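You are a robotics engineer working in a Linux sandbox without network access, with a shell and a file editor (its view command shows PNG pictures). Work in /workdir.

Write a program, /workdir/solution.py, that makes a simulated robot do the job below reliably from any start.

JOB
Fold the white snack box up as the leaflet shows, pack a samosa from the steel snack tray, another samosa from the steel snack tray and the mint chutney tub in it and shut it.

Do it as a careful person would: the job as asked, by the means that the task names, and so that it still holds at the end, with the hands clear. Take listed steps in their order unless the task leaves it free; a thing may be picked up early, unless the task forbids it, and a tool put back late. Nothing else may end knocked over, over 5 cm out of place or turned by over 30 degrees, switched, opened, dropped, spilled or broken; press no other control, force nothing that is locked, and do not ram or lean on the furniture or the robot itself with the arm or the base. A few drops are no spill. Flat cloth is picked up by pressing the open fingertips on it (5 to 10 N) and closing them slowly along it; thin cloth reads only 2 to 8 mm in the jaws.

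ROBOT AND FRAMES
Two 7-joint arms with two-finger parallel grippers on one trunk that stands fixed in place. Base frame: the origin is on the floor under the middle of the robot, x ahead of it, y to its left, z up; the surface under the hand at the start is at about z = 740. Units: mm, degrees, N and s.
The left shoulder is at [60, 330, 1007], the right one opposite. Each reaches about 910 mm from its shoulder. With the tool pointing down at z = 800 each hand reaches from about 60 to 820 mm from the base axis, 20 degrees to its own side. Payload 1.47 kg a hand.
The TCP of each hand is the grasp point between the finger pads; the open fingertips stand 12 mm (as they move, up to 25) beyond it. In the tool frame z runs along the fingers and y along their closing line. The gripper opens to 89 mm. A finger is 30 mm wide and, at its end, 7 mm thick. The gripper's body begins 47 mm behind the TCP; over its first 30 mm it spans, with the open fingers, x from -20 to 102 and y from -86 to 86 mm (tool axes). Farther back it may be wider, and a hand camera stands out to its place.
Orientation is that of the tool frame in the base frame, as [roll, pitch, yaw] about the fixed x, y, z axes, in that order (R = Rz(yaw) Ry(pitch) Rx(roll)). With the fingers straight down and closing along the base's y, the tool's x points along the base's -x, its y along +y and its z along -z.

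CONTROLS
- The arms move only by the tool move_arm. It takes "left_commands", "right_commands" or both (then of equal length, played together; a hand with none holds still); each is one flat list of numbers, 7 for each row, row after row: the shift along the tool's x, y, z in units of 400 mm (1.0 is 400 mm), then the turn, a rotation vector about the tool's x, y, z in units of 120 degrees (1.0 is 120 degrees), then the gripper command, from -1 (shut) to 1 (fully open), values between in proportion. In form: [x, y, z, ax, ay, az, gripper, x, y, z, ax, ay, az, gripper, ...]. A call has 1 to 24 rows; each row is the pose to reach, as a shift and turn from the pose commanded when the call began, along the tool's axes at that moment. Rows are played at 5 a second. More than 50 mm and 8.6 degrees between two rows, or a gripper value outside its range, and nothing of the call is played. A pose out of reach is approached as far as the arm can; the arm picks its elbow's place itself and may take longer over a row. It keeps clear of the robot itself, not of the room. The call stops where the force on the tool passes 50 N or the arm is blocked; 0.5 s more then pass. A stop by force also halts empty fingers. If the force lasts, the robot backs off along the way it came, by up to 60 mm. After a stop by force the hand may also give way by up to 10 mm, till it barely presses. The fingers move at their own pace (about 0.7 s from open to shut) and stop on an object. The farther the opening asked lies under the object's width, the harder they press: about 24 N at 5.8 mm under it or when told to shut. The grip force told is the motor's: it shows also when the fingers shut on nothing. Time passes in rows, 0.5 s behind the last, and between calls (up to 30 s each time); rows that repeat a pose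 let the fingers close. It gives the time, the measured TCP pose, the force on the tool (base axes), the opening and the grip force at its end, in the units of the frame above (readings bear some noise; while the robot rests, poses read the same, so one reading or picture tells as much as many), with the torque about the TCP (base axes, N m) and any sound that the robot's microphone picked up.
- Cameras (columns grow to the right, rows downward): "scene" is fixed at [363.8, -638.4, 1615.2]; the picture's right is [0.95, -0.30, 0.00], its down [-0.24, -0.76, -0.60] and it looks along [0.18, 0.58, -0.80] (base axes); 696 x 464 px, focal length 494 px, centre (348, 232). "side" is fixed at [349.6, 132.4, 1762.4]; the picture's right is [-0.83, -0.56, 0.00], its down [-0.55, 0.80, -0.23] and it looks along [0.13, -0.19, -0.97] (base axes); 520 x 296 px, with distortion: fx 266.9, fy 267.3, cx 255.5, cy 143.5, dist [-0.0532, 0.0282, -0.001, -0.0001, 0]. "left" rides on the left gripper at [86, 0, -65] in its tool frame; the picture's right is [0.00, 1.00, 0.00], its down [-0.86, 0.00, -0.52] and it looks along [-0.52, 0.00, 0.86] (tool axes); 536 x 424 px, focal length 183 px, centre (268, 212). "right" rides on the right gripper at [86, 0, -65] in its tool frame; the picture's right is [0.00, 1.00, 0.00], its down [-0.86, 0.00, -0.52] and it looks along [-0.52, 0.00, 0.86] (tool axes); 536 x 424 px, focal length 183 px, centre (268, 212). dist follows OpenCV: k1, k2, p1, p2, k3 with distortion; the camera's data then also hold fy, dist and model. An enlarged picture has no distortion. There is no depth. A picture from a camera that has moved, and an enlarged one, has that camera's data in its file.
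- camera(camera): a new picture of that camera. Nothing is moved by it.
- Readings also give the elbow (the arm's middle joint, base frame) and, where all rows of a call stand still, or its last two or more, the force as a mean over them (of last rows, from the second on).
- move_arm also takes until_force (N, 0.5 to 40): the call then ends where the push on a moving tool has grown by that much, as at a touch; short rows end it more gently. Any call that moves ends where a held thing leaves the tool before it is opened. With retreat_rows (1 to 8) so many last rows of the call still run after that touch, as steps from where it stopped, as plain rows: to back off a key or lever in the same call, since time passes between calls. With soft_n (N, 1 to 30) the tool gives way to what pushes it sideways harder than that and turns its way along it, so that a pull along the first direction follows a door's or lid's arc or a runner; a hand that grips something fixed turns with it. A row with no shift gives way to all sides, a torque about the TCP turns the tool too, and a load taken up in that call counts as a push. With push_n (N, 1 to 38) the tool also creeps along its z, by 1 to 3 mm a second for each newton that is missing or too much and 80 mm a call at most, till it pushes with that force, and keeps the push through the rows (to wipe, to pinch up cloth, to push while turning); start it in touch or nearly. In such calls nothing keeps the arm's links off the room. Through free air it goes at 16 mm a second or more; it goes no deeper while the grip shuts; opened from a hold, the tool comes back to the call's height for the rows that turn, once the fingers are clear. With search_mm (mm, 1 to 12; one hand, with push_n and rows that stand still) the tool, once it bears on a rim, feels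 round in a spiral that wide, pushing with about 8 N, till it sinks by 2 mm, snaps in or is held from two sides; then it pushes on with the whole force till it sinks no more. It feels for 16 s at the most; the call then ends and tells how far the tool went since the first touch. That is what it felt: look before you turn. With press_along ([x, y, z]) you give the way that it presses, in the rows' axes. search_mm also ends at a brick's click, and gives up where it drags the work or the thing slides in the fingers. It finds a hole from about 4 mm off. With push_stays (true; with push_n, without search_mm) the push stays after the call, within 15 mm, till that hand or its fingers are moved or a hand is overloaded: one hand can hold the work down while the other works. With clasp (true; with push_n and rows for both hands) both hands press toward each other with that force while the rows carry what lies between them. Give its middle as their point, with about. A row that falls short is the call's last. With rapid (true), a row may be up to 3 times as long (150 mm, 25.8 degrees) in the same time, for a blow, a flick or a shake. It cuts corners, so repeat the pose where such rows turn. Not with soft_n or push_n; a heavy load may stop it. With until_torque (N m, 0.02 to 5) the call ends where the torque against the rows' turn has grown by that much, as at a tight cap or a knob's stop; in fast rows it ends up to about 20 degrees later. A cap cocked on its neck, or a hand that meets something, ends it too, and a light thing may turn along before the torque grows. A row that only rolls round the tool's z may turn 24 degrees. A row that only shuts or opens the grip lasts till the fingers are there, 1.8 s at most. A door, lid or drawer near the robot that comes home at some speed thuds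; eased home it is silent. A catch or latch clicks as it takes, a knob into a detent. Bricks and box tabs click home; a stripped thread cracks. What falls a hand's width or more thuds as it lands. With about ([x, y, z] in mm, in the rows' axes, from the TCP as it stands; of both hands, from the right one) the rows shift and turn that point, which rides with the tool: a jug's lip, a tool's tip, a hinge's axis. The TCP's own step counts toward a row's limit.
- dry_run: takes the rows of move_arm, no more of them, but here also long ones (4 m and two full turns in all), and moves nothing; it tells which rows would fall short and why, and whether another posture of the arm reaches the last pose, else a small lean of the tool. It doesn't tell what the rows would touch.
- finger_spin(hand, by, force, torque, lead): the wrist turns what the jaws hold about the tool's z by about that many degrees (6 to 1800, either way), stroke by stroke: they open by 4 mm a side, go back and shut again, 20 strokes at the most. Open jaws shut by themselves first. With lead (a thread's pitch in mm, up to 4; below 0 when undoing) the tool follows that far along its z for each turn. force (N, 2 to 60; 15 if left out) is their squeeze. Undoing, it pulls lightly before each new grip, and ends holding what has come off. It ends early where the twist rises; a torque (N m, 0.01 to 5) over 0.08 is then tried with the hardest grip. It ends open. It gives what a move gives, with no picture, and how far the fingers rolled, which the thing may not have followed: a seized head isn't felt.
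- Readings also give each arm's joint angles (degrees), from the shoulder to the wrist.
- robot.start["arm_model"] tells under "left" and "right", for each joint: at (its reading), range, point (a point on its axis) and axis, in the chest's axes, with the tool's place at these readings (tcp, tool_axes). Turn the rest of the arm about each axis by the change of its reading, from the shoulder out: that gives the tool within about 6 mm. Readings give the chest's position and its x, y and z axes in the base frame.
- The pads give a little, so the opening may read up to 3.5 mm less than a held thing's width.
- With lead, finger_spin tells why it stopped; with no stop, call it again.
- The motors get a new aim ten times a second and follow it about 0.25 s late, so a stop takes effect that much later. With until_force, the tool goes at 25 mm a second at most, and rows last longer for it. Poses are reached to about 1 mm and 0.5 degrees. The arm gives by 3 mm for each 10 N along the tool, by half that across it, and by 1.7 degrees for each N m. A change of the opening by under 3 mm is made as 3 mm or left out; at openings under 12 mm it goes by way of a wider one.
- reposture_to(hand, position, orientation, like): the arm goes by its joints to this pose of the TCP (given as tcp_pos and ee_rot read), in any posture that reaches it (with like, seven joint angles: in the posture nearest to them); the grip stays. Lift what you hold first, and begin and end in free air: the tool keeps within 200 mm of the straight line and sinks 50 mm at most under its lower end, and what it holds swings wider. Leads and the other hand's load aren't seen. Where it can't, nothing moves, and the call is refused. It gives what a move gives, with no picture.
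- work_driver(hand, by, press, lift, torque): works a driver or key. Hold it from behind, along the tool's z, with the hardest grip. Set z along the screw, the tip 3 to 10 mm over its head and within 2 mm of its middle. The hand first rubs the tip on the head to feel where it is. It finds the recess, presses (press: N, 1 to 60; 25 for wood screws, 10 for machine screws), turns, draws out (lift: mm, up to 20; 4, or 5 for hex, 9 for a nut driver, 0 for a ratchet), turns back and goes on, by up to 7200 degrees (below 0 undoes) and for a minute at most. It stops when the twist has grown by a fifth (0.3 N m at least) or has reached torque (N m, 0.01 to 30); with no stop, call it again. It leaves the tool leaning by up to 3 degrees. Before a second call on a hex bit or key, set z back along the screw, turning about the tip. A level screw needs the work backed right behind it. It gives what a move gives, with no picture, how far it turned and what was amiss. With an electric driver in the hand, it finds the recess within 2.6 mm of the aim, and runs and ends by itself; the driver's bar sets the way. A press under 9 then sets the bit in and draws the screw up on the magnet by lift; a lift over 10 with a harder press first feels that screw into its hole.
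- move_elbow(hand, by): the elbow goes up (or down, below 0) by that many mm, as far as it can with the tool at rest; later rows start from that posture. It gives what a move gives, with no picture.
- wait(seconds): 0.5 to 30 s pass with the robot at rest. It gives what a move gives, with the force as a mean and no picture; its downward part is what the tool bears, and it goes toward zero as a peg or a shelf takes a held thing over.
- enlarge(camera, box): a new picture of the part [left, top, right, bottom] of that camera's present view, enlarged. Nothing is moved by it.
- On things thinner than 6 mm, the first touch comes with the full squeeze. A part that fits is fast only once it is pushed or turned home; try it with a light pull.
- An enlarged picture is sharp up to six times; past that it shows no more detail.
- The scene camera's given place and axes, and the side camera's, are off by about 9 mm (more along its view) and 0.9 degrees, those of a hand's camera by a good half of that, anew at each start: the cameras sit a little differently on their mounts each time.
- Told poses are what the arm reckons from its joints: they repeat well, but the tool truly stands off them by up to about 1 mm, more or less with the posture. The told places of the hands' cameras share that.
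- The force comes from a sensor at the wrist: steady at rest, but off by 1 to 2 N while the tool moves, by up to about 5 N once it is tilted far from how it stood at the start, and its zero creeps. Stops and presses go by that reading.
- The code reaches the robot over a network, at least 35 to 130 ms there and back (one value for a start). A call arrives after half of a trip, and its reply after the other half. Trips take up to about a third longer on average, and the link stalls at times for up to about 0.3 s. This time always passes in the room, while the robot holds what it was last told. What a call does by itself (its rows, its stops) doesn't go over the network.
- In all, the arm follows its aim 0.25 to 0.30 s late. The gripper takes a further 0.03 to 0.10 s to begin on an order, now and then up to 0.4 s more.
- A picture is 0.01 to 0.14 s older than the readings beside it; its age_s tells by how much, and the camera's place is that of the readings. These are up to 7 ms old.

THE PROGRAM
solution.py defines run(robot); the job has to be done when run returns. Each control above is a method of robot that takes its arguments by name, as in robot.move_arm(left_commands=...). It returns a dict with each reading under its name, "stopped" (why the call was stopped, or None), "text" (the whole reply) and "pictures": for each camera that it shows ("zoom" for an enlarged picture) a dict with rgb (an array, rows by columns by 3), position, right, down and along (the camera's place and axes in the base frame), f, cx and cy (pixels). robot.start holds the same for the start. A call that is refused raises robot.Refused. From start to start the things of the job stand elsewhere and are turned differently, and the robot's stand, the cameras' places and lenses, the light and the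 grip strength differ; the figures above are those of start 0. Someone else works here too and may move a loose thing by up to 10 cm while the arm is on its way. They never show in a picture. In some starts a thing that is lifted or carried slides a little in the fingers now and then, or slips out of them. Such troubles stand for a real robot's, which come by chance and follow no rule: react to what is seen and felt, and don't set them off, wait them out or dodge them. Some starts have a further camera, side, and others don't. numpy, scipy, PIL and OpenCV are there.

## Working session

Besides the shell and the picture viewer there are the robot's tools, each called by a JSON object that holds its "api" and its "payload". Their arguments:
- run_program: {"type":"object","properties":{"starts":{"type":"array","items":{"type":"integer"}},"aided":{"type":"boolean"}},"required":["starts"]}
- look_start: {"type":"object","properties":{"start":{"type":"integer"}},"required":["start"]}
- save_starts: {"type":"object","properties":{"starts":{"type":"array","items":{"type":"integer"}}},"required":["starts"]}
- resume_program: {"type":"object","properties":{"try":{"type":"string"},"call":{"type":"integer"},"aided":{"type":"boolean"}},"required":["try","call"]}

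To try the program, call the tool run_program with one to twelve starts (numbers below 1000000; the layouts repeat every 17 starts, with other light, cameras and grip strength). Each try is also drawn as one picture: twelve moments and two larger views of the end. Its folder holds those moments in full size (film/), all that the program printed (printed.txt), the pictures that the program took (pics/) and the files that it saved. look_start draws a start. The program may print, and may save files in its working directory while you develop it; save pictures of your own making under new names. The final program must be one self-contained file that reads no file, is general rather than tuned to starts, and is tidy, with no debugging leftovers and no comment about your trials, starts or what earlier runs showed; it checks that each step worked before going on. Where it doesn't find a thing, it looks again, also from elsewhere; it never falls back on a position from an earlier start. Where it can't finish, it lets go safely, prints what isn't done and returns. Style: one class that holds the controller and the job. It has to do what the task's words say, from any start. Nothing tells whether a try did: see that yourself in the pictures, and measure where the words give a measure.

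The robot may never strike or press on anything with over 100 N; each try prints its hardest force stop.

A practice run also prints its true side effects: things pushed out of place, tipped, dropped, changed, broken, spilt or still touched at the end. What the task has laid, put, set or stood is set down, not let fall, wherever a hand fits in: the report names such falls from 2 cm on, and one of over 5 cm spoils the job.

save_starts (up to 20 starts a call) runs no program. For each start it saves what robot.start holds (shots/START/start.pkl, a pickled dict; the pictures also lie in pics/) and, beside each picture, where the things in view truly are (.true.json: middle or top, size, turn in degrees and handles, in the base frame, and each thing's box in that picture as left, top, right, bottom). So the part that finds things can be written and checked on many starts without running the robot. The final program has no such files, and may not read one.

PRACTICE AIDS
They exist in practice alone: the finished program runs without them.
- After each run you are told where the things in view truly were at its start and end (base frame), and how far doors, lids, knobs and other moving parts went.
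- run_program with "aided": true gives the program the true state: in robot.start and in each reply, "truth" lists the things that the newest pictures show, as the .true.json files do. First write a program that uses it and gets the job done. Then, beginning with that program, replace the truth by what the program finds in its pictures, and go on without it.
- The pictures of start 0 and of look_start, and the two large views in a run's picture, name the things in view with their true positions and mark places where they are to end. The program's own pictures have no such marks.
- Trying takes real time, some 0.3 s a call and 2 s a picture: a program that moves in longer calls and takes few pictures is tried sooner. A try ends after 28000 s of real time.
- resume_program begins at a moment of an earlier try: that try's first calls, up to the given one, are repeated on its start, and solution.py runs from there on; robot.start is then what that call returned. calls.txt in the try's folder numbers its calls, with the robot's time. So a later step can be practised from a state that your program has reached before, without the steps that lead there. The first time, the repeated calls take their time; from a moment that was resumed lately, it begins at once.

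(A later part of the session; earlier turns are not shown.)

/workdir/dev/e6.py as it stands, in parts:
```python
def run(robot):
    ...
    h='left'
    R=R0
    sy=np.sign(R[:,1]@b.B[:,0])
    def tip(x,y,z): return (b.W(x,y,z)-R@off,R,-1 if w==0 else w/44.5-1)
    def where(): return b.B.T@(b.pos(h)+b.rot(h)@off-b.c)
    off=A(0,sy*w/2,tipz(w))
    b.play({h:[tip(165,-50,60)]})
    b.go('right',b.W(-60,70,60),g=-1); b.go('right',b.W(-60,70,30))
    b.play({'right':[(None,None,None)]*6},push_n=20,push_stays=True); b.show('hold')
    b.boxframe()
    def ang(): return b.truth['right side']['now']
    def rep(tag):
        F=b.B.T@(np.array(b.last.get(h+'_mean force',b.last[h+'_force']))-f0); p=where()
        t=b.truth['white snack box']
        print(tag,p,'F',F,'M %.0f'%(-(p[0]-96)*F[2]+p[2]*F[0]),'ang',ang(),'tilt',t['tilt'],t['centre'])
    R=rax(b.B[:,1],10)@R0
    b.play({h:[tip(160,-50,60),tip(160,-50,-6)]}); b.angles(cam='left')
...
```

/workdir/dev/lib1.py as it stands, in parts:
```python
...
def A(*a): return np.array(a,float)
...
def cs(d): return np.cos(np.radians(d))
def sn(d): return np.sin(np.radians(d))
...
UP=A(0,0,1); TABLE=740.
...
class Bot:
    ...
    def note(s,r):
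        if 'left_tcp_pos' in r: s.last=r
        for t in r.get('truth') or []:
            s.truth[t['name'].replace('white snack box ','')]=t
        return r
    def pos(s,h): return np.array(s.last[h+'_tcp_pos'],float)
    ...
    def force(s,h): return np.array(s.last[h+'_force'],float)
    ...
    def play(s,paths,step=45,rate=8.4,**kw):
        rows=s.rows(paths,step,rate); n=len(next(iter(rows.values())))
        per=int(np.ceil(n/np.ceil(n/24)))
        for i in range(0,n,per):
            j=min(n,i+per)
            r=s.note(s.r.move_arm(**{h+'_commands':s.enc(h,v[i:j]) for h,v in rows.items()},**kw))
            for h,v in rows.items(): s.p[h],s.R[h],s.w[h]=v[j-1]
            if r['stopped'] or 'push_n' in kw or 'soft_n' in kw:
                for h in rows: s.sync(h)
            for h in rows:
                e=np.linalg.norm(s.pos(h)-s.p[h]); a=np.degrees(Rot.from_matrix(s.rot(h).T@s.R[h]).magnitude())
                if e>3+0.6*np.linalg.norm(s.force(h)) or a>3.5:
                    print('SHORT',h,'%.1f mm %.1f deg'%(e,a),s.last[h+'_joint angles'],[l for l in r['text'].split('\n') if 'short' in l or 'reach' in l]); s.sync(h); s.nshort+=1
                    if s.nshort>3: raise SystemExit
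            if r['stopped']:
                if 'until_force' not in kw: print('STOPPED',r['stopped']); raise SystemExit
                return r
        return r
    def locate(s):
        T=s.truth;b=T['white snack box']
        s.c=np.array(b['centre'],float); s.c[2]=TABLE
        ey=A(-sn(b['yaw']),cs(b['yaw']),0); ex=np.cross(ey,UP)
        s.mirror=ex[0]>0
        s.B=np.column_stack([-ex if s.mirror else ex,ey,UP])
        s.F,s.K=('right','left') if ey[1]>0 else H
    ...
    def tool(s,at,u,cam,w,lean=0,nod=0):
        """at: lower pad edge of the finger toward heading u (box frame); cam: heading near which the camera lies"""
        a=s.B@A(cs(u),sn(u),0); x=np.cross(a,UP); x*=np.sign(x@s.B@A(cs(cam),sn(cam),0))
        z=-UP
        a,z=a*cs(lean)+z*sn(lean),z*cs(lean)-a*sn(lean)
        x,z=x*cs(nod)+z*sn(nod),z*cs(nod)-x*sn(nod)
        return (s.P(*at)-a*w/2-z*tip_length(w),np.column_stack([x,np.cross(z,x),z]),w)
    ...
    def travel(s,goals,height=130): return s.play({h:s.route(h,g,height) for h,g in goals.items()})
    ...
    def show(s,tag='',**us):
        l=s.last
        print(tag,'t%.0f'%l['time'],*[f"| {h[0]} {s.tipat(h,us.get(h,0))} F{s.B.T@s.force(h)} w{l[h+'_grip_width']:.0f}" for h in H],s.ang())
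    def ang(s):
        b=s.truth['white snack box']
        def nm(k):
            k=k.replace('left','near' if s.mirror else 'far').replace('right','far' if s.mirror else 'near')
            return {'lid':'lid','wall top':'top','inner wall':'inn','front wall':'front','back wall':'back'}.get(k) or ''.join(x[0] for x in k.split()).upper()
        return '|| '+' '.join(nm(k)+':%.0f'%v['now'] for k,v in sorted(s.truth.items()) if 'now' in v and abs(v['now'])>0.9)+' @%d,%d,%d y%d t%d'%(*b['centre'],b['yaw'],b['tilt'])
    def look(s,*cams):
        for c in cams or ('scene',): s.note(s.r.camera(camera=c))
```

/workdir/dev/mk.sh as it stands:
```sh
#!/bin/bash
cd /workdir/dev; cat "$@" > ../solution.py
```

{"api": "run_program", "payload": {"starts": [16,8], "aided": true}}

```text
start 16: the program ran to its end; ended at 7 s after 3 calls; force stops 0; side effects: none; picture: runs/015_start16/film.png
truly, at the start (base frame, mm): white snack box middle [473.0, -171.0, 741.0], turned 171.0 degrees; samosa middle [618.0, 134.0, 754.0], turned 166.0 degrees; white snack box inside top [473.0, -172.0, 742.0], turned 171.0 degrees; samosa middle [696.0, 164.0, 754.0], turned 116.0 degrees; mint chutney tub middle [532.0, 111.0, 756.0], turned 108.0 degrees; white snack box right side middle [350.0, -153.0, 741.0], turned to -0.0 degrees (shut 90.0, open 0.0); white snack box front wall middle [489.0, -65.0, 741.0], turned to -0.0 degrees (shut 90.0, open 0.0); white snack box back wall middle [457.0, -278.0, 741.0], turned to -0.0 degrees (shut 90.0, open 0.0); white snack box right front ear middle [366.0, -47.0, 741.0], turned to -0.0 degrees (shut 90.0, open 0.0); white snack box right back ear middle [335.0, -258.0, 741.0], turned to 0.0 degrees (shut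 90.0, open 0.0); white snack box wall top middle [494.0, -35.0, 741.0], turned to 0.0 degrees (shut 90.0, open 0.0); white snack box left side middle [596.0, -190.0, 741.0], turned to 0.0 degrees (shut 90.0, open 0.0); white snack box inner wall middle [498.0, -5.0, 741.0], turned to 0.0 degrees (shut 90.0, open 0.0); steel snack tray middle [618.0, 140.0, 746.0], turned 108.0 degrees; white snack box left front ear middle [611.0, -84.0, 741.0], turned to -0.0 degrees (shut 90.0, open 0.0); white snack box left back ear middle [579.0, -295.0, 741.0], turned to 0.0 degrees (shut 90.0, open 0.0)
truly, at the end (base frame, mm): white snack box middle [473.0, -171.0, 741.0], turned 171.0 degrees; samosa middle [618.0, 134.0, 754.0], turned 166.0 degrees; white snack box inside top [473.0, -172.0, 742.0], turned 171.0 degrees; samosa middle [696.0, 164.0, 754.0], turned 116.0 degrees; mint chutney tub middle [532.0, 111.0, 756.0], turned 108.0 degrees; white snack box right side middle [350.0, -153.0, 741.0], turned to -0.0 degrees (shut 90.0, open 0.0); white snack box left front ear middle [611.0, -84.0, 741.0], turned to -0.0 degrees (shut 90.0, open 0.0); white snack box left side middle [596.0, -190.0, 741.0], turned to 0.0 degrees (shut 90.0, open 0.0); white snack box right front ear middle [366.0, -47.0, 741.0], turned to -0.0 degrees (shut 90.0, open 0.0); white snack box front wall middle [489.0, -65.0, 741.0], turned to -0.0 degrees (shut 90.0, open 0.0); white snack box right back ear middle [335.0, -258.0, 741.0], turned to 0.0 degrees (shut 90.0, open 0.0); white snack box wall top middle [494.0, -35.0, 741.0], turned to 0.0 degrees (shut 90.0, open 0.0); white snack box inner wall middle [498.0, -5.0, 741.0], turned to 0.0 degrees (shut 90.0, open 0.0); white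 snack box left back ear middle [579.0, -295.0, 741.0], turned to 0.0 degrees (shut 90.0, open 0.0); white snack box back wall middle [457.0, -278.0, 741.0], turned to -0.0 degrees (shut 90.0, open 0.0); snack box leaflet middle [793.0, -234.0, 873.0], turned -86.0 degrees
truly, parts that move: white snack box right side turns from 90 (shut) to 0 (open) degrees: -0 at the start, -0 to -0 on the way, -0 at the end; white snack box front wall turns from 90 (shut) to 0 (open) degrees: -0 at the start, -0 to -0 on the way, -0 at the end; white snack box back wall turns from 90 (shut) to 0 (open) degrees: -0 at the start, -0 to -0 on the way, -0 at the end; white snack box right front ear turns from 90 (shut) to 0 (open) degrees: -0 at the start, -0 to -0 on the way, -0 at the end; white snack box right back ear turns from 90 (shut) to 0 (open) degrees: 0 at the start, 0 to 0 on the way, 0 at the end; white snack box wall top turns from 90 (shut) to 0 (open) degrees: 0 at the start, 0 to 0 on the way, 0 at the end; white snack box left side turns from 90 (shut) to 0 (open) degrees: 0 at the start, 0 to 0 on the way, 0 at the end; white snack box inner wall turns from 90 (shut) to 0 (open) degrees: 0 at the start, 0 to 0 on the way, 0 at the end
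SHORT left 157.4 mm 19.0 deg [41.7, 66.5, -10.3, 23.3, 11.9, 95.4, -80.2] ['left hand out of reach, approached as far as the arm can: row 12 (row 12: the arm is stretched; short by 22.0 mm and 4.0 degrees)']
SHORT right 122.2 mm 16.5 deg [61.1, -26.8, -26.2, 153.6, -21.3, 48.4, -46.7] ['left hand out of reach, approached as far as the arm can: row 12 (row 12: the arm is stretched; short by 22.0 mm and 4.0 degrees)']
over t4 | l [-106.7  -67.5  138.3] F[ 0.2 -0.4  0.4] w22 | r [141.5   2.3 129. ] F[ 0.3 -0.2 -0.1] w22 ||  @473,-171,741 y171 t0
[[41.7, 66.5, -10.3, 23.3, 11.9, 95.4, -80.2], [61.1, -26.8, -26.2, 153.6, -21.3, 48.4, -46.7]]
SHORT left 35.7 mm 4.4 deg [40.6, 64.4, -3.6, 28.2, 5.9, 92.1, -78.5] ['left hand out of reach, approached as far as the arm can: row 5 (row 5: the arm is stretched; short by 4.0 mm and 0.0 degrees)']
SHORT left 75.6 mm 8.9 deg [40.7, 65.2, -3.5, 27.3, 5.9, 92.2, -78.0] ['left hand out of reach, approached as far as the arm can: row 1 (row 1: the arm is stretched; short by 34.0 mm and 4.0 degrees)']

start 8: the program ran to its end; ended at 50 s after 30 calls; force stops 0; side effects: none; picture: runs/015_start8/film.png
truly, at the start (base frame, mm): white snack box middle [407.0, -139.0, 741.0], turned 172.0 degrees; samosa middle [629.0, 284.0, 754.0], turned -180.0 degrees; white snack box inside top [407.0, -140.0, 742.0], turned 172.0 degrees; samosa middle [623.0, 200.0, 754.0], turned -130.0 degrees; mint chutney tub middle [605.0, 114.0, 756.0], turned 172.0 degrees; white snack box left side middle [530.0, -155.0, 741.0], turned to 0.0 degrees (shut 90.0, open 0.0); white snack box left back ear middle [516.0, -261.0, 741.0], turned to 0.0 degrees (shut 90.0, open 0.0); white snack box left front ear middle [544.0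, -50.0, 741.0], turned to -0.0 degrees (shut 90.0, open 0.0); white snack box back wall middle [393.0, -245.0, 741.0], turned to -0.0 degrees (shut 90.0, open 0.0); white snack box left lid wing middle [492.0, -368.0, 741.0], turned to 0.0 degrees (shut 90.0, open 0.0); snack box leaflet middle [807.0, -105.0, 873.0], turned -90.0 degrees; white snack box front wall middle [422.0, -32.0, 741.0], turned to -0.0 degrees (shut 90.0, open 0.0); white snack box lid middle [379.0, -348.0, 741.0], turned to 0.0 degrees (shut 90.0, open 0.0); white snack box wall top middle [426.0, -2.0, 741.0], turned to -0.0 degrees (shut 90.0, open 0.0); steel snack tray middle [617.0, 203.0, 746.0], turned 172.0 degrees; white snack box inner wall middle [430.0, 28.0, 741.0], turned to -0.0 degrees (shut 90.0, open 0.0)
truly, at the end (base frame, mm): white snack box middle [409.0, -140.0, 741.0], turned 172.0 degrees; samosa middle [629.0, 284.0, 754.0], turned -180.0 degrees; white snack box inside top [409.0, -141.0, 742.0], turned 172.0 degrees; samosa middle [623.0, 200.0, 754.0], turned -130.0 degrees; mint chutney tub middle [605.0, 114.0, 756.0], turned 172.0 degrees; white snack box left side middle [532.0, -156.0, 741.0], turned to -0.0 degrees (shut 90.0, open 0.0); white snack box right side middle [286.0, -123.0, 741.0], turned to 0.1 degrees (shut 90.0, open 0.0); white snack box left back ear middle [518.0, -262.0, 741.0], turned to 0.0 degrees (shut 90.0, open 0.0); white snack box right front ear middle [301.0, -17.0, 741.0], turned to 0.0 degrees (shut 90.0, open 0.0); white snack box left front ear middle [546.0, -51.0, 741.0], turned to 0.0 degrees (shut 90.0, open 0.0); white snack box right back ear middle [272.0, -228.0, 741.0], turned to 0.0 degrees (shut 90.0, open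 0.0); white snack box back wall middle [395.0, -246.0, 741.0], turned to -0.0 degrees (shut 90.0, open 0.0); white snack box front wall middle [424.0, -33.0, 741.0], turned to 0.0 degrees (shut 90.0, open 0.0); white snack box wall top middle [428.0, -3.0, 741.0], turned to -0.0 degrees (shut 90.0, open 0.0); white snack box left lid wing middle [494.0, -369.0, 741.0], turned to 0.0 degrees (shut 90.0, open 0.0); white snack box inner wall middle [432.0, 27.0, 741.0], turned to -0.0 degrees (shut 90.0, open 0.0)
truly, parts that move: white snack box left side turns from 90 (shut) to 0 (open) degrees: 0 at the start, 0 to 0 on the way, -0 at the end; white snack box left back ear turns from 90 (shut) to 0 (open) degrees: 0 at the start, 0 to 0 on the way, 0 at the end; white snack box left front ear turns from 90 (shut) to 0 (open) degrees: -0 at the start, -0 to -0 on the way, 0 at the end; white snack box back wall turns from 90 (shut) to 0 (open) degrees: -0 at the start, -0 to -0 on the way, -0 at the end; white snack box left lid wing turns from 90 (shut) to 0 (open) degrees: 0 at the start, 0 to 0 on the way, 0 at the end; white snack box front wall turns from 90 (shut) to 0 (open) degrees: -0 at the start, -0 to -0 on the way, 0 at the end; white snack box lid turns from 90 (shut) to 0 (open) degrees: 0 at the start, 0 to 0 on the way, 0 at the end; white snack box wall top turns from 90 (shut) to 0 (open) degrees: -0 at the start, -0 to -0 on the way, -0 at the end
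 and 2.0 degrees)']
SHORT right 96.0 mm 0.2 deg [-101.2, 35.6, 150.1, 162.7, -30.9, 49.6, -8.6] ['left hand out of reach, approached as far as the arm can: row 15 (row 15: the arm is stretched; short by 11.0 mm and 2.0 degrees)']
over t4 | l [-155.2   -8.   106. ] F[-0.   0.1 -0.4] w22 | r [159.7   1.1 104. ] F[ 0.  -0.2  0. ] w21 ||  @407,-139,741 y172 t0
[[43.9, 68.8, -4.9, 24.1, 8.3, 92.9, -58.3], [-101.2, 35.6, 150.1, 162.7, -30.9, 49.6, -8.6]]
touch t17 | l [-159.8   -1.     1.4] F[ 0.1 -0.2  0. ] w22 | r [159.6   1.  104.1] F[ 0.1 -0.3  0.1] w21 ||  @407,-139,741 y172 t0
touch t30 | l [-159.8   -0.9    1.4] F[ 0.1  0.1 -0.5] w22 | r [159.4  -0.4   0.8] F[0.1 0.1 1.1] w21 ||  @407,-139,741 y172 t0
squeezed t33 | l [-149.1    1.     2.9] F[-1.4 -0.2  2.3] w22 | r [148.9   0.3   1.2] F[ 2.6 -0.   0.2] w22 ||  @409,-139,741 y172 t0
3 t34 | l [-148.1   -0.1    3.7] F[ 0.4  0.4 -0.3] w22 | r [148.5   0.3   4.7] F[ 0.2 -0.1  0.1] w21 ||  @409,-140,741 y172 t0
6 t35 | l [-147.7    0.3    6.7] F[ 0.3  0.3 -0.5] w22 | r [148.6   0.2   6.8] F[ 0.  -0.2  0. ] w21 ||  @409,-140,741 y172 t0
10 t36 | l [-148.2    0.3   11.5] F[ 0.4  0.4 -0.2] w22 | r [146.9  -0.2  11.3] F[0.2 0.  0. ] w21 ||  @409,-140,741 y172 t0
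15 t37 | l [-147.2   -0.    15.7] F[ 0.2  0.3 -0.5] w22 | r [147.    0.2  15.6] F[0.2 0.  0.1] w21 ||  @409,-140,741 y172 t0
20 t39 | l [-145.5    1.    20.1] F[ 0.2  0.2 -0.4] w22 | r [146.   -0.2  20.3] F[ 0.1 -0.1 -0.1] w21 ||  @409,-140,741 y172 t0
30 t41 | l [-142.4    0.4   29.1] F[-0.   0.1 -0.6] w22 | r [141.3  -0.3  29.4] F[ 0.4  0.1 -0.3] w21 ||  @409,-140,741 y172 t0
40 t43 | l [-137.8    0.1   36.7] F[ 0.1  0.  -0.6] w22 | r [136.9   0.1  37. ] F[ 0.1  0.1 -0.3] w21 ||  @409,-140,741 y172 t0
130 t44 | l [-129.9   -0.1   37.5] F[ 0.2  0.2 -0.6] w22 | r [129.9   0.5  38.2] F[0.3 0.1 0.1] w21 ||  @409,-140,741 y172 t0
120 t45 | l [-120.2    0.1   38.2] F[ 0.2  0.3 -0.4] w22 | r [119.5  -0.1  38.1] F[ 0.3  0.  -0.1] w21 ||  @409,-140,741 y172 t0
108 t46 | l [-108.     0.1   37.2] F[-0.1  0.1 -0.5] w22 | r [107.9  -0.2  37.9] F[ 0.2 -0.2 -0.2] w21 ||  @409,-140,741 y172 t0
96 t48 | l [-96.1   0.5  38.5] F[-0.   0.1 -0.6] w22 | r [95.7  0.5 37.8] F[ 0.  -0.1  0.2] w21 ||  @409,-140,741 y172 t0
released t50 | l [-150.1    0.    37.7] F[ 0.2  0.1 -0.3] w22 | r [150.    0.2  37.5] F[ 0.1 -0.3 -0.2] w21 ||  @409,-140,741 y172 t0
 t50 | l [-150.1    0.    37.7] F[ 0.2  0.1 -0.3] w22 | r [150.    0.2  37.5] F[ 0.1 -0.3 -0.2] w21 ||  @409,-140,741 y172 t0
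```

```bash
cd /workdir; cat > dev/e8.py <<'E'
def run(robot):
    b=Bot(robot); h='right'; Y=0
    hold=b.tool((-50,Y-40,10),-90,180,80)
    b.travel({'left':hold},height=60)
    b.play({'left':[b.tool((-50,Y-40,3),-90,180,80)]})
    b.play({'left':[(None,)]*6},push_n=28,push_stays=True); b.show('hold',left=-90)
    b.locate()
    faces={'pad':lambda x,z,l=0:b.tool((x,Y,z),0,-90,86,lean=2+l),
           'side':lambda x,z,l=0:b.tool((x+15,Y+20,z),90,0,40,nod=l),
           'back':lambda x,z,l=0:b.tool((x+6,Y,z),180,-90,20,lean=l)}
    for name,l in (('pad',0),('back',0.5),('back',4),('side',0),('side',3),('side',-3)):
        f=lambda x,z: faces[name](x,z,l)
        b.travel({h:f(160,6)},height=40)
        b.note(robot.wait(seconds=0.5)); f0=b.force(h)
        b.play({h:[f(160,-6)]},step=1.5,until_force=3)
        zt=b.pos(h)[2]-f(160,0)[0][2]; print(name,l,'touch z %.1f'%zt,'F',b.B.T@(b.force(h)-f0))
        for down,pre in ((0.7,1.5),(0.7,3),(2,1.5),(2,3),(2,5),(4,3),(4,5)):
            b.locate()
            b.play({h:[f(157,zt),f(157,zt-down),f(152-pre,zt-down)]},step=1.5)
            Fa=b.B.T@(b.force(h)-f0); pa=b.B.T@(b.pos(h)-f(0,zt)[0])
            b.play({h:[f(152-pre-.7,zt+8.5)]},step=1)
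            Fb=b.B.T@(b.force(h)-f0)
            print('  down',down,'pre',pre,'x %.1f z %.1f Fx %.1f Fz %.1f'%(pa[0],pa[2],Fa[0],Fa[2]),'-> Fx %.1f Fz %.1f'%(Fb[0],Fb[2]),'ANG',b.truth['right side']['now'],b.truth['white snack box']['centre'][:2])
            b.play({h:[f(160,zt+8.5)]})
E
sh dev/mk.sh lib1.py e8.py; python -c "import solution"
```

```text
(no output)
```

{"api": "run_program", "payload": {"starts": [16], "aided": true}}

```text
start 16: the program ran to its end; ended at 13 s after 7 calls; force stops 0; side effects: none; picture: runs/016_start16/film.png
truly, at the start (base frame, mm): white snack box middle [473.0, -171.0, 741.0], turned 171.0 degrees; samosa middle [618.0, 134.0, 754.0], turned 166.0 degrees; white snack box inside top [473.0, -172.0, 742.0], turned 171.0 degrees; samosa middle [696.0, 164.0, 754.0], turned 116.0 degrees; mint chutney tub middle [532.0, 111.0, 756.0], turned 108.0 degrees; white snack box right side middle [350.0, -153.0, 741.0], turned to -0.0 degrees (shut 90.0, open 0.0); white snack box front wall middle [489.0, -65.0, 741.0], turned to -0.0 degrees (shut 90.0, open 0.0); white snack box back wall middle [457.0, -278.0, 741.0], turned to -0.0 degrees (shut 90.0, open 0.0); white snack box right front ear middle [366.0, -47.0, 741.0], turned to -0.0 degrees (shut 90.0, open 0.0); white snack box right back ear middle [335.0, -258.0, 741.0], turned to 0.0 degrees (shut 90.0, open 0.0); white snack box wall top middle [494.0, -35.0, 741.0], turned to 0.0 degrees (shut 90.0, open 0.0); white snack box left side middle [596.0, -190.0, 741.0], turned to 0.0 degrees (shut 90.0, open 0.0); white snack box inner wall middle [498.0, -5.0, 741.0], turned to 0.0 degrees (shut 90.0, open 0.0); steel snack tray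 middle [618.0, 140.0, 746.0], turned 108.0 degrees; white snack box left front ear middle [611.0, -84.0, 741.0], turned to -0.0 degrees (shut 90.0, open 0.0); white snack box left back ear middle [579.0, -295.0, 741.0], turned to 0.0 degrees (shut 90.0, open 0.0)
truly, at the end (base frame, mm): white snack box middle [473.0, -171.0, 741.0], turned 171.0 degrees; samosa middle [618.0, 134.0, 754.0], turned 166.0 degrees; white snack box inside top [473.0, -172.0, 742.0], turned 171.0 degrees; samosa middle [696.0, 164.0, 754.0], turned 116.0 degrees; mint chutney tub middle [532.0, 111.0, 756.0], turned 108.0 degrees; white snack box front wall middle [489.0, -65.0, 741.0], turned to -0.0 degrees (shut 90.0, open 0.0); white snack box wall top middle [494.0, -35.0, 741.0], turned to 0.0 degrees (shut 90.0, open 0.0); white snack box inner wall middle [498.0, -5.0, 741.0], turned to 0.0 degrees (shut 90.0, open 0.0); white snack box left front ear middle [611.0, -84.0, 741.0], turned to -0.0 degrees (shut 90.0, open 0.0); white snack box left side middle [596.0, -190.0, 741.0], turned to 0.0 degrees (shut 90.0, open 0.0); white snack box right front ear middle [366.0, -47.0, 741.0], turned to -0.0 degrees (shut 90.0, open 0.0); white snack box right side middle [350.0, -153.0, 741.0], turned to -0.0 degrees (shut 90.0, open 0.0); white snack box back wall middle [457.0, -278.0, 741.0], turned to -0.0 degrees (shut 90.0, open 0.0); white snack box left back ear middle [579.0, -295.0, 741.0], turned to 0.0 degrees (shut 90.0, open 0.0); white snack box right back ear middle [335.0, -258.0, 741.0], turned to 0.0 degrees (shut 90.0, open 0.0); steel snack tray middle [618.0, 140.0, 746.0], turned 108.0 degrees
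truly, parts that move: white snack box right side turns from 90 (shut) to 0 (open) degrees: -0 at the start, -0 to -0 on the way, -0 at the end; white snack box front wall turns from 90 (shut) to 0 (open) degrees: -0 at the start, -0 to -0 on the way, -0 at the end; white snack box back wall turns from 90 (shut) to 0 (open) degrees: -0 at the start, -0 to -0 on the way, -0 at the end; white snack box right front ear turns from 90 (shut) to 0 (open) degrees: -0 at the start, -0 to -0 on the way, -0 at the end; white snack box right back ear turns from 90 (shut) to 0 (open) degrees: 0 at the start, 0 to 0 on the way, 0 at the end; white snack box wall top turns from 90 (shut) to 0 (open) degrees: 0 at the start, 0 to 0 on the way, 0 at the end; white snack box left side turns from 90 (shut) to 0 (open) degrees: 0 at the start, 0 to 0 on the way, 0 at the end; white snack box inner wall turns from 90 (shut) to 0 (open) degrees: 0 at the start, 0 to 0 on the way, 0 at the end
SHORT left 108.5 mm 36.9 deg [1.5, 60.4, 68.6, 81.9, -56.4, 76.0, 27.4] ['left hand out of reach, approached as far as the arm can: row 7 (row 7: the arm would meet the other arm; short by 16.0 mm and 7.0 degrees)']
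SHORT left 114.0 mm 37.0 deg [1.6, 60.4, 68.6, 81.8, -56.4, 76.0, 27.3] ['left hand out of reach, approached as far as the arm can: row 1 (row 1: the arm would meet the other arm; short by 23.0 mm and 7.0 degrees)']
hold t9 | l [-44.1 -98.2  53.4] F[ 0.  -0.3  0.2] w79 | r [ 47.9 -45.  268.4] F[ 0.8  0.  -0.2] w89 ||  @473,-171,741 y171 t0
SHORT right 257.8 mm 93.9 deg [81.3, -22.5, -49.5, 124.0, -18.0, 72.0, -135.0] ['right hand out of reach, approached as far as the arm can: row 2 (row 2: the arm would meet the other arm; short by 8.0 mm and 3.0 degrees)']
SHORT right 26.7 mm 9.4 deg [80.6, -22.3, -49.1, 125.3, -17.9, 70.7, -132.5] ['right hand out of reach, approached as far as the arm can: row 7 (row 7: the arm would meet the other arm; short by 3.0 mm and 1.0 degrees)']
```

```bash
cd /workdir; cat $(ls -d runs/*|tail -1)/printed.txt
```

```text
SHORT left 108.5 mm 36.9 deg [1.5, 60.4, 68.6, 81.9, -56.4, 76.0, 27.4] ['left hand out of reach, approached as far as the arm can: row 7 (row 7: the arm would meet the other arm; short by 16.0 mm and 7.0 degrees)']
SHORT left 114.0 mm 37.0 deg [1.6, 60.4, 68.6, 81.8, -56.4, 76.0, 27.3] ['left hand out of reach, approached as far as the arm can: row 1 (row 1: the arm would meet the other arm; short by 23.0 mm and 7.0 degrees)']
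hold t9 | l [-44.1 -98.2  53.4] F[ 0.  -0.3  0.2] w79 | r [ 47.9 -45.  268.4] F[ 0.8  0.  -0.2] w89 ||  @473,-171,741 y171 t0
SHORT right 257.8 mm 93.9 deg [81.3, -22.5, -49.5, 124.0, -18.0, 72.0, -135.0] ['right hand out of reach, approached as far as the arm can: row 2 (row 2: the arm would meet the other arm; short by 8.0 mm and 3.0 degrees)']
SHORT right 26.7 mm 9.4 deg [80.6, -22.3, -49.1, 125.3, -17.9, 70.7, -132.5] ['right hand out of reach, approached as far as the arm can: row 7 (row 7: the arm would meet the other arm; short by 3.0 mm and 1.0 degrees)']
```

```bash
cd /workdir; python - <<'E'
s=open('dev/e8.py').read()
s=s.replace("    b.travel({'left':hold},height=60)\n","    b.travel({'right':b.tool((170,60,80),0,-90,86)},height=60)\n    b.travel({'left':hold},height=60)\n")
open('dev/e8.py','w').write(s)
E
sh dev/mk.sh lib1.py e8.py; python -c "import solution"
```

```text
(no output)
```

{"api": "run_program", "payload": {"starts": [16], "aided": true}}

```text
start 16: the program ran to its end; ended at 67 s after 28 calls; force stops 0; side effects: snack box is still touched; snack box right side is still touched; picture: runs/017_start16/film.png
truly, at the start (base frame, mm): white snack box middle [473.0, -171.0, 741.0], turned 171.0 degrees; samosa middle [618.0, 134.0, 754.0], turned 166.0 degrees; white snack box inside top [473.0, -172.0, 742.0], turned 171.0 degrees; samosa middle [696.0, 164.0, 754.0], turned 116.0 degrees; mint chutney tub middle [532.0, 111.0, 756.0], turned 108.0 degrees; white snack box right side middle [350.0, -153.0, 741.0], turned to -0.0 degrees (shut 90.0, open 0.0); white snack box front wall middle [489.0, -65.0, 741.0], turned to -0.0 degrees (shut 90.0, open 0.0); white snack box back wall middle [457.0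, -278.0, 741.0], turned to -0.0 degrees (shut 90.0, open 0.0); white snack box right front ear middle [366.0, -47.0, 741.0], turned to -0.0 degrees (shut 90.0, open 0.0); white snack box right back ear middle [335.0, -258.0, 741.0], turned to 0.0 degrees (shut 90.0, open 0.0); white snack box wall top middle [494.0, -35.0, 741.0], turned to 0.0 degrees (shut 90.0, open 0.0); white snack box left side middle [596.0, -190.0, 741.0], turned to 0.0 degrees (shut 90.0, open 0.0); white snack box inner wall middle [498.0, -5.0, 741.0], turned to 0.0 degrees (shut 90.0, open 0.0); steel snack tray middle [618.0, 140.0, 746.0], turned 108.0 degrees; white snack box left front ear middle [611.0, -84.0, 741.0], turned to -0.0 degrees (shut 90.0, open 0.0); white snack box left back ear middle [579.0, -295.0, 741.0], turned to 0.0 degrees (shut 90.0, open 0.0)
truly, at the end (base frame, mm): white snack box middle [479.0, -177.0, 741.0], turned 172.0 degrees; samosa middle [618.0, 134.0, 754.0], turned 166.0 degrees; white snack box inside top [479.0, -178.0, 742.0], turned 172.0 degrees; samosa middle [696.0, 164.0, 754.0], turned 116.0 degrees; mint chutney tub middle [532.0, 111.0, 756.0], turned 108.0 degrees; white snack box right side middle [356.0, -159.0, 741.0], turned to 0.1 degrees (shut 90.0, open 0.0); white snack box left side middle [602.0, -194.0, 741.0], turned to 0.1 degrees (shut 90.0, open 0.0); white snack box right front ear middle [372.0, -54.0, 741.0], turned to -0.0 degrees (shut 90.0, open 0.0); white snack box right back ear middle [342.0, -264.0, 741.0], turned to 0.1 degrees (shut 90.0, open 0.0); white snack box back wall middle [464.0, -283.0, 741.0], turned to 0.1 degrees (shut 90.0, open 0.0); white snack box front wall middle [495.0, -70.0, 741.0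], turned to 0.0 degrees (shut 90.0, open 0.0); white snack box left back ear middle [587.0, -300.0, 741.0], turned to 0.1 degrees (shut 90.0, open 0.0); white snack box left front ear middle [617.0, -89.0, 741.0], turned to 0.0 degrees (shut 90.0, open 0.0); white snack box wall top middle [499.0, -40.0, 741.0], turned to -0.0 degrees (shut 90.0, open 0.0); white snack box inner wall middle [503.0, -10.0, 741.0], turned to -0.0 degrees (shut 90.0, open 0.0); white snack box right lid wing middle [335.0, -374.0, 741.0], turned to 0.0 degrees (shut 90.0, open 0.0)
truly, parts that move: white snack box right side turns from 90 (shut) to 0 (open) degrees: -0 at the start, -0 to 8.2 on the way, 0.1 at the end; white snack box front wall turns from 90 (shut) to 0 (open) degrees: -0 at the start, -0 to -0 on the way, 0 at the end; white snack box back wall turns from 90 (shut) to 0 (open) degrees: -0 at the start, -0 to 0.1 on the way, 0.1 at the end; white snack box right front ear turns from 90 (shut) to 0 (open) degrees: -0 at the start, -0 to -0 on the way, -0 at the end; white snack box right back ear turns from 90 (shut) to 0 (open) degrees: 0 at the start, 0 to 0.1 on the way, 0.1 at the end; white snack box wall top turns from 90 (shut) to 0 (open) degrees: 0 at the start, 0 to 0 on the way, -0 at the end; white snack box left side turns from 90 (shut) to 0 (open) degrees: 0 at the start, 0 to 0.1 on the way, 0.1 at the end; white snack box inner wall turns from 90 (shut) to 0 (open) degrees: 0 at the start, 0 to 0 on the way, -0 at the end
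hold t13 | l [-52.3 -39.1   1.3] F[ 8.2 -5.3 26.4] w84 | r [170.2  60.3  80. ] F[ 0.5  0.1 -0.3] w86 ||  @475,-173,741 y171 t0
pad 0 touch z -0.5 F [-0.1 -0.5  0.3]
  down 0.7 pre 1.5 x 151.2 z -0.3 Fx 2.9 Fz 2.5 -> Fx -0.0 Fz 0.1 ANG 0.4 [476.0, -174.0]
  down 0.7 pre 3 x 151.3 z -0.7 Fx 5.2 Fz 1.6 -> Fx 2.9 Fz -0.6 ANG 8.2 [477.0, -175.0]
  down 2 pre 1.5 x 151.5 z -0.8 Fx 3.2 Fz 4.1 -> Fx 2.6 Fz -0.9 ANG 7.9 [477.0, -175.0]
  down 2 pre 3 x 151.2 z -0.8 Fx 5.1 Fz 3.5 -> Fx 4.1 Fz -0.3 ANG 7.9 [478.0, -175.0]
  down 2 pre 5 x 150.8 z -1.2 Fx 9.2 Fz 4.9 -> Fx 7.0 Fz -0.2 ANG 8.1 [479.0, -176.0]
  down 4 pre 3 x 151.5 z -1.0 Fx 6.1 Fz 10.2 -> Fx 6.1 Fz -0.2 ANG 8.0 [479.0, -176.0]
STOPPED stopped in row 5 (right hand): the held thing left the tool; the commanded pose is now the measured one
```

```bash
cd /workdir; cat $(ls -d runs/*|tail -1)/printed.txt
```

```text
hold t13 | l [-52.3 -39.1   1.3] F[ 8.2 -5.3 26.4] w84 | r [170.2  60.3  80. ] F[ 0.5  0.1 -0.3] w86 ||  @475,-173,741 y171 t0
pad 0 touch z -0.5 F [-0.1 -0.5  0.3]
  down 0.7 pre 1.5 x 151.2 z -0.3 Fx 2.9 Fz 2.5 -> Fx -0.0 Fz 0.1 ANG 0.4 [476.0, -174.0]
  down 0.7 pre 3 x 151.3 z -0.7 Fx 5.2 Fz 1.6 -> Fx 2.9 Fz -0.6 ANG 8.2 [477.0, -175.0]
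  down 2 pre 1.5 x 151.5 z -0.8 Fx 3.2 Fz 4.1 -> Fx 2.6 Fz -0.9 ANG 7.9 [477.0, -175.0]
  down 2 pre 3 x 151.2 z -0.8 Fx 5.1 Fz 3.5 -> Fx 4.1 Fz -0.3 ANG 7.9 [478.0, -175.0]
  down 2 pre 5 x 150.8 z -1.2 Fx 9.2 Fz 4.9 -> Fx 7.0 Fz -0.2 ANG 8.1 [479.0, -176.0]
  down 4 pre 3 x 151.5 z -1.0 Fx 6.1 Fz 10.2 -> Fx 6.1 Fz -0.2 ANG 8.0 [479.0, -176.0]
STOPPED stopped in row 5 (right hand): the held thing left the tool; the commanded pose is now the measured one
```

```bash
cd /workdir; python - <<'E'
s=open('dev/lib1.py').read()
s=s.replace("""                if 'until_force' not in kw: print('STOPPED',r['stopped']); raise SystemExit
""","""                if 'until_force' not in kw:
                    print('STOPPED',r['stopped']); s.show()
                    if 'left the tool' not in r['stopped']: raise SystemExit
""")
open('dev/lib1.py','w').write(s)
s=open('dev/e8.py').read()
s=s.replace("push_n=28","push_n=20").replace("(('pad',0),('back',0.5),('back',4),('side',0),('side',3),('side',-3))","(('back',0.5),('back',-3),('side',0),('side',3),('side',-3),('pad',0))")
s=s.replace("((0.7,1.5),(0.7,3),(2,1.5),(2,3),(2,5),(4,3),(4,5))","((0.7,2),(2,1.5),(2,3),(2,5),(4,2),(4,4))")
s=s.replace("b.play({h:[f(160,zt+8.5)]})","b.play({h:[f(152-pre,zt+8.5),f(160,zt+8.5)]})")
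open('dev/e8.py','w').write(s)
E
sh dev/mk.sh lib1.py e8.py; python -c "import solution"
```

```text
(no output)
```

{"api": "run_program", "payload": {"starts": [16], "aided": true}}

```text
start 16: the program ran to its end; ended at 49 s after 21 calls; force stops 1, the hardest at 50 N; side effects: snack box is still touched; snack box right side is still touched; picture: runs/018_start16/film.png
truly, at the start (base frame, mm): white snack box middle [473.0, -171.0, 741.0], turned 171.0 degrees; samosa middle [618.0, 134.0, 754.0], turned 166.0 degrees; white snack box inside top [473.0, -172.0, 742.0], turned 171.0 degrees; samosa middle [696.0, 164.0, 754.0], turned 116.0 degrees; mint chutney tub middle [532.0, 111.0, 756.0], turned 108.0 degrees; white snack box right side middle [350.0, -153.0, 741.0], turned to -0.0 degrees (shut 90.0, open 0.0); white snack box front wall middle [489.0, -65.0, 741.0], turned to -0.0 degrees (shut 90.0, open 0.0); white snack box back wall middle [457.0, -278.0, 741.0], turned to -0.0 degrees (shut 90.0, open 0.0); white snack box right front ear middle [366.0, -47.0, 741.0], turned to -0.0 degrees (shut 90.0, open 0.0); white snack box right back ear middle [335.0, -258.0, 741.0], turned to 0.0 degrees (shut 90.0, open 0.0); white snack box wall top middle [494.0, -35.0, 741.0], turned to 0.0 degrees (shut 90.0, open 0.0); white snack box left side middle [596.0, -190.0, 741.0], turned to 0.0 degrees (shut 90.0, open 0.0); white snack box inner wall middle [498.0, -5.0, 741.0], turned to 0.0 degrees (shut 90.0, open 0.0); steel snack tray middle [618.0, 140.0, 746.0], turned 108.0 degrees; white snack box left front ear middle [611.0, -84.0, 741.0], turned to -0.0 degrees (shut 90.0, open 0.0); white snack box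 left back ear middle [579.0, -295.0, 741.0], turned to 0.0 degrees (shut 90.0, open 0.0)
truly, at the end (base frame, mm): white snack box middle [476.0, -174.0, 741.0], turned 172.0 degrees; samosa middle [618.0, 134.0, 754.0], turned 166.0 degrees; white snack box inside top [476.0, -175.0, 742.0], turned 172.0 degrees; samosa middle [696.0, 164.0, 754.0], turned 116.0 degrees; mint chutney tub middle [532.0, 111.0, 756.0], turned 108.0 degrees; white snack box right side middle [354.0, -156.0, 741.0], turned to 0.0 degrees (shut 90.0, open 0.0); white snack box left side middle [599.0, -192.0, 741.0], turned to 0.1 degrees (shut 90.0, open 0.0); white snack box right back ear middle [338.0, -261.0, 741.0], turned to 0.0 degrees (shut 90.0, open 0.0); white snack box right front ear middle [370.0, -50.0, 741.0], turned to 0.0 degrees (shut 90.0, open 0.0); white snack box back wall middle [460.0, -280.0, 741.0], turned to 0.0 degrees (shut 90.0, open 0.0); white snack box front wall middle [492.0, -67.0, 741.0], turned to 0.0 degrees (shut 90.0, open 0.0); white snack box left back ear middle [583.0, -298.0, 741.0], turned to 0.0 degrees (shut 90.0, open 0.0); white snack box left front ear middle [614.0, -87.0, 741.0], turned to 0.0 degrees (shut 90.0, open 0.0); white snack box wall top middle [497.0, -37.0, 741.0], turned to -0.0 degrees (shut 90.0, open 0.0); white snack box inner wall middle [501.0, -8.0, 741.0], turned to -0.0 degrees (shut 90.0, open 0.0); white snack box lid middle [445.0, -383.0, 741.0], turned to -0.0 degrees (shut 90.0, open 0.0)
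truly, parts that move: white snack box right side turns from 90 (shut) to 0 (open) degrees: -0 at the start, -0 to 9.1 on the way, 0 at the end; white snack box front wall turns from 90 (shut) to 0 (open) degrees: -0 at the start, -0 to -0 on the way, 0 at the end; white snack box back wall turns from 90 (shut) to 0 (open) degrees: -0 at the start, -0 to 0.1 on the way, 0 at the end; white snack box right front ear turns from 90 (shut) to 0 (open) degrees: -0 at the start, -0 to -0 on the way, 0 at the end; white snack box right back ear turns from 90 (shut) to 0 (open) degrees: 0 at the start, 0 to 0 on the way, 0 at the end; white snack box wall top turns from 90 (shut) to 0 (open) degrees: 0 at the start, 0 to 0 on the way, -0 at the end; white snack box left side turns from 90 (shut) to 0 (open) degrees: 0 at the start, 0 to 0.1 on the way, 0.1 at the end; white snack box inner wall turns from 90 (shut) to 0 (open) degrees: 0 at the start, 0 to 0 on the way, -0 at the end
hold t12 | l [-51.5 -39.    1.5] F[ 6.3 -3.7 19.5] w82 | r [170.2  60.5  80.1] F[ 0.7  0.  -0.4] w86 ||  @474,-172,741 y171 t0
back 0.5 touch z -0.3 F [ 0.2 -0.3  0.2]
  down 0.7 pre 2 x 151.0 z -0.4 Fx 3.7 Fz 3.8 -> Fx 0.0 Fz -0.1 ANG 0.3 [475.0, -173.0]
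  down 2 pre 1.5 x 151.6 z -0.4 Fx 5.0 Fz 7.4 -> Fx -0.3 Fz -0.2 ANG 0.4 [475.0, -173.0]
  down 2 pre 3 x 151.2 z -0.5 Fx 6.0 Fz 6.8 -> Fx -0.1 Fz -0.4 ANG 0.7 [476.0, -174.0]
  down 2 pre 5 x 149.0 z -0.6 Fx 7.2 Fz 7.5 -> Fx 2.1 Fz -1.3 ANG 9.1 [476.0, -174.0]
STOPPED stopped in row 15 (right hand): the force on the tool passed its limit at 50 N (the readings are from after the stop); the commanded pose is now the measured one
 t49 | l [-49.7  40.8   1.8] F[ 0.6 -0.5  3.4] w79 | r [177.6  -0.6  -0.4] F[1.8 1.1 2.3] w20 ||  @476,-174,741 y172 t0
```

```bash
cd /workdir; cat $(ls -d runs/*|tail -1)/printed.txt
```

```text
hold t12 | l [-51.5 -39.    1.5] F[ 6.3 -3.7 19.5] w82 | r [170.2  60.5  80.1] F[ 0.7  0.  -0.4] w86 ||  @474,-172,741 y171 t0
back 0.5 touch z -0.3 F [ 0.2 -0.3  0.2]
  down 0.7 pre 2 x 151.0 z -0.4 Fx 3.7 Fz 3.8 -> Fx 0.0 Fz -0.1 ANG 0.3 [475.0, -173.0]
  down 2 pre 1.5 x 151.6 z -0.4 Fx 5.0 Fz 7.4 -> Fx -0.3 Fz -0.2 ANG 0.4 [475.0, -173.0]
  down 2 pre 3 x 151.2 z -0.5 Fx 6.0 Fz 6.8 -> Fx -0.1 Fz -0.4 ANG 0.7 [476.0, -174.0]
  down 2 pre 5 x 149.0 z -0.6 Fx 7.2 Fz 7.5 -> Fx 2.1 Fz -1.3 ANG 9.1 [476.0, -174.0]
STOPPED stopped in row 15 (right hand): the force on the tool passed its limit at 50 N (the readings are from after the stop); the commanded pose is now the measured one
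 t49 | l [-49.7  40.8   1.8] F[ 0.6 -0.5  3.4] w79 | r [177.6  -0.6  -0.4] F[1.8 1.1 2.3] w20 ||  @476,-174,741 y172 t0
```

```bash
cd /workdir; cat > dev/s1.py <<'E'
class Job(Bot):
    def park(s,h):
        y=-250 if h==s.F else 230
        return s.tool((0,y,110),0,90*np.sign(y),40)
    def clasp(s,pads,length,top=40):
        """pads: hand -> (point on the edge, outward heading, camera heading)"""
        def at(h,out,z):
            (x,y),u,cam=pads[h]; return s.tool((x+out*cs(u),y+out*sn(u),z),u,cam,86,lean=2)
        s.travel({h:at(h,7,6) for h in pads},height=70)
        z0={}; f0={h:s.force(h) for h in pads}
        for h in pads:
            s.play({h:[at(h,7,-6)]},step=2,until_force=3); z0[h]=s.pos(h)[2]-at(h,7,0)[0][2]
        def push(): return [round(float((s.force(h)-f0[h])@s.B@A(cs(pads[h][1]),sn(pads[h][1]),0)),1) for h in pads]
        s.play({h:[at(h,6,z0[h]-2),at(h,-3,z0[h]-2)] for h in pads},step=1.5); print('z0',z0,'squeeze',push(),s.ang())
        def arc(h,angles): return [at(h,length*(cs(a)-1)-3,z0[h]+length*sn(a)) for a in angles]
        s.play({h:arc(h,[0,5,10]) for h in pads},step=1); print('10',push(),s.ang())
        s.play({h:arc(h,np.arange(12.5,top+1,2.5)) for h in pads},step=3); print('top',push(),s.ang())
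        s.play({h:[at(h,8,length*sn(top))] for h in pads},step=10); print('free',s.ang())
    def hold(s,h,x,y,u,cam,depth=3.5,w=60):
        at=lambda z: s.tool((x+w/2*cs(u),y+w/2*sn(u),z),u,cam,w)
        s.travel({h:at(6)},height=100)
        s.play({h:[at(-5)]},step=2,until_force=3)
        s.play({h:[(s.p[h]-UP*depth,)]},step=2); s.show('hold')
    def rise(s,h,z=100): s.play({h:[(A(*s.p[h][:2],TABLE+z),)]})
    def bend_side(s,h,sg,y,cam,rest=20):
        at=lambda x,z: s.tool((sg*x,y,z),90-90*sg,cam,24)
        s.travel({h:at(156,6)},height=100)
        path=[at(96+56*cs(a)-.5,56*sn(a)-13) for a in np.arange(rest,51,5)]
        s.play({h:path},step=4); s.show('side 50')
        path=[at(96+38*cs(a),1+38*sn(a)) for a in range(60,141,10)]
        s.play({h:path},step=8); s.show('side top')
        s.play({h:[at(80,50),at(125,50)]},step=15); s.show('side free')
    def fold_ear(s,h,sg,sy,cam):
        at=lambda x,y,z=32,w=60: s.tool((sg*x,sy*y,z),90+90*sg,cam,w)
        s.travel({h:at(134,125)},height=100)
        s.play({h:[at(106+36*cs(90+e),92+36*sn(90+e)) for e in range(0,91,15)]},step=12); s.show('ear 90')
        s.play({h:[at(69,80),at(70,65),at(76,50),at(83,36)]},step=10); s.show('ear 150')
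        s.play({h:[at(83,36,w=45),at(83,34,w=30),at(85,32,w=20),at(85,32,w=12),at(85,32,w=12)]},step=10); s.show('ear pinch')
        s.play({h:[at(85,32,w=35),at(85,32,66,w=35)]},step=15); s.show('ear free')
E
cat > dev/e9.py <<'E'
def run(robot):
    b=Job(robot); F,K=b.F,b.K
    b.clasp({K:((152,-50),0,90),F:((-152,-50),180,-90)},56)
    b.look('left','right'); b.locate()
    b.travel({F:b.park(F)})
    b.hold(K,0,75,0,90); b.locate()
    for sg in (-1,1):
        b.bend_side(F,sg,-50,-90); b.look(F); b.locate()
        b.fold_ear(F,sg,-1,-90); b.look(F,'scene'); b.locate()
    b.travel({K:b.park(K)})
    b.hold(F,0,-55,0,-90); b.locate()
    for sg in (-1,1):
        b.fold_ear(K,sg,1,90); b.look(K,'scene'); b.locate()
    b.travel({h:b.park(h) for h in H}); b.look('left','right','scene'); b.show('end')
E
sh dev/mk.sh lib1.py s1.py e9.py; python -c "import solution"
```

```text
(no output)
```

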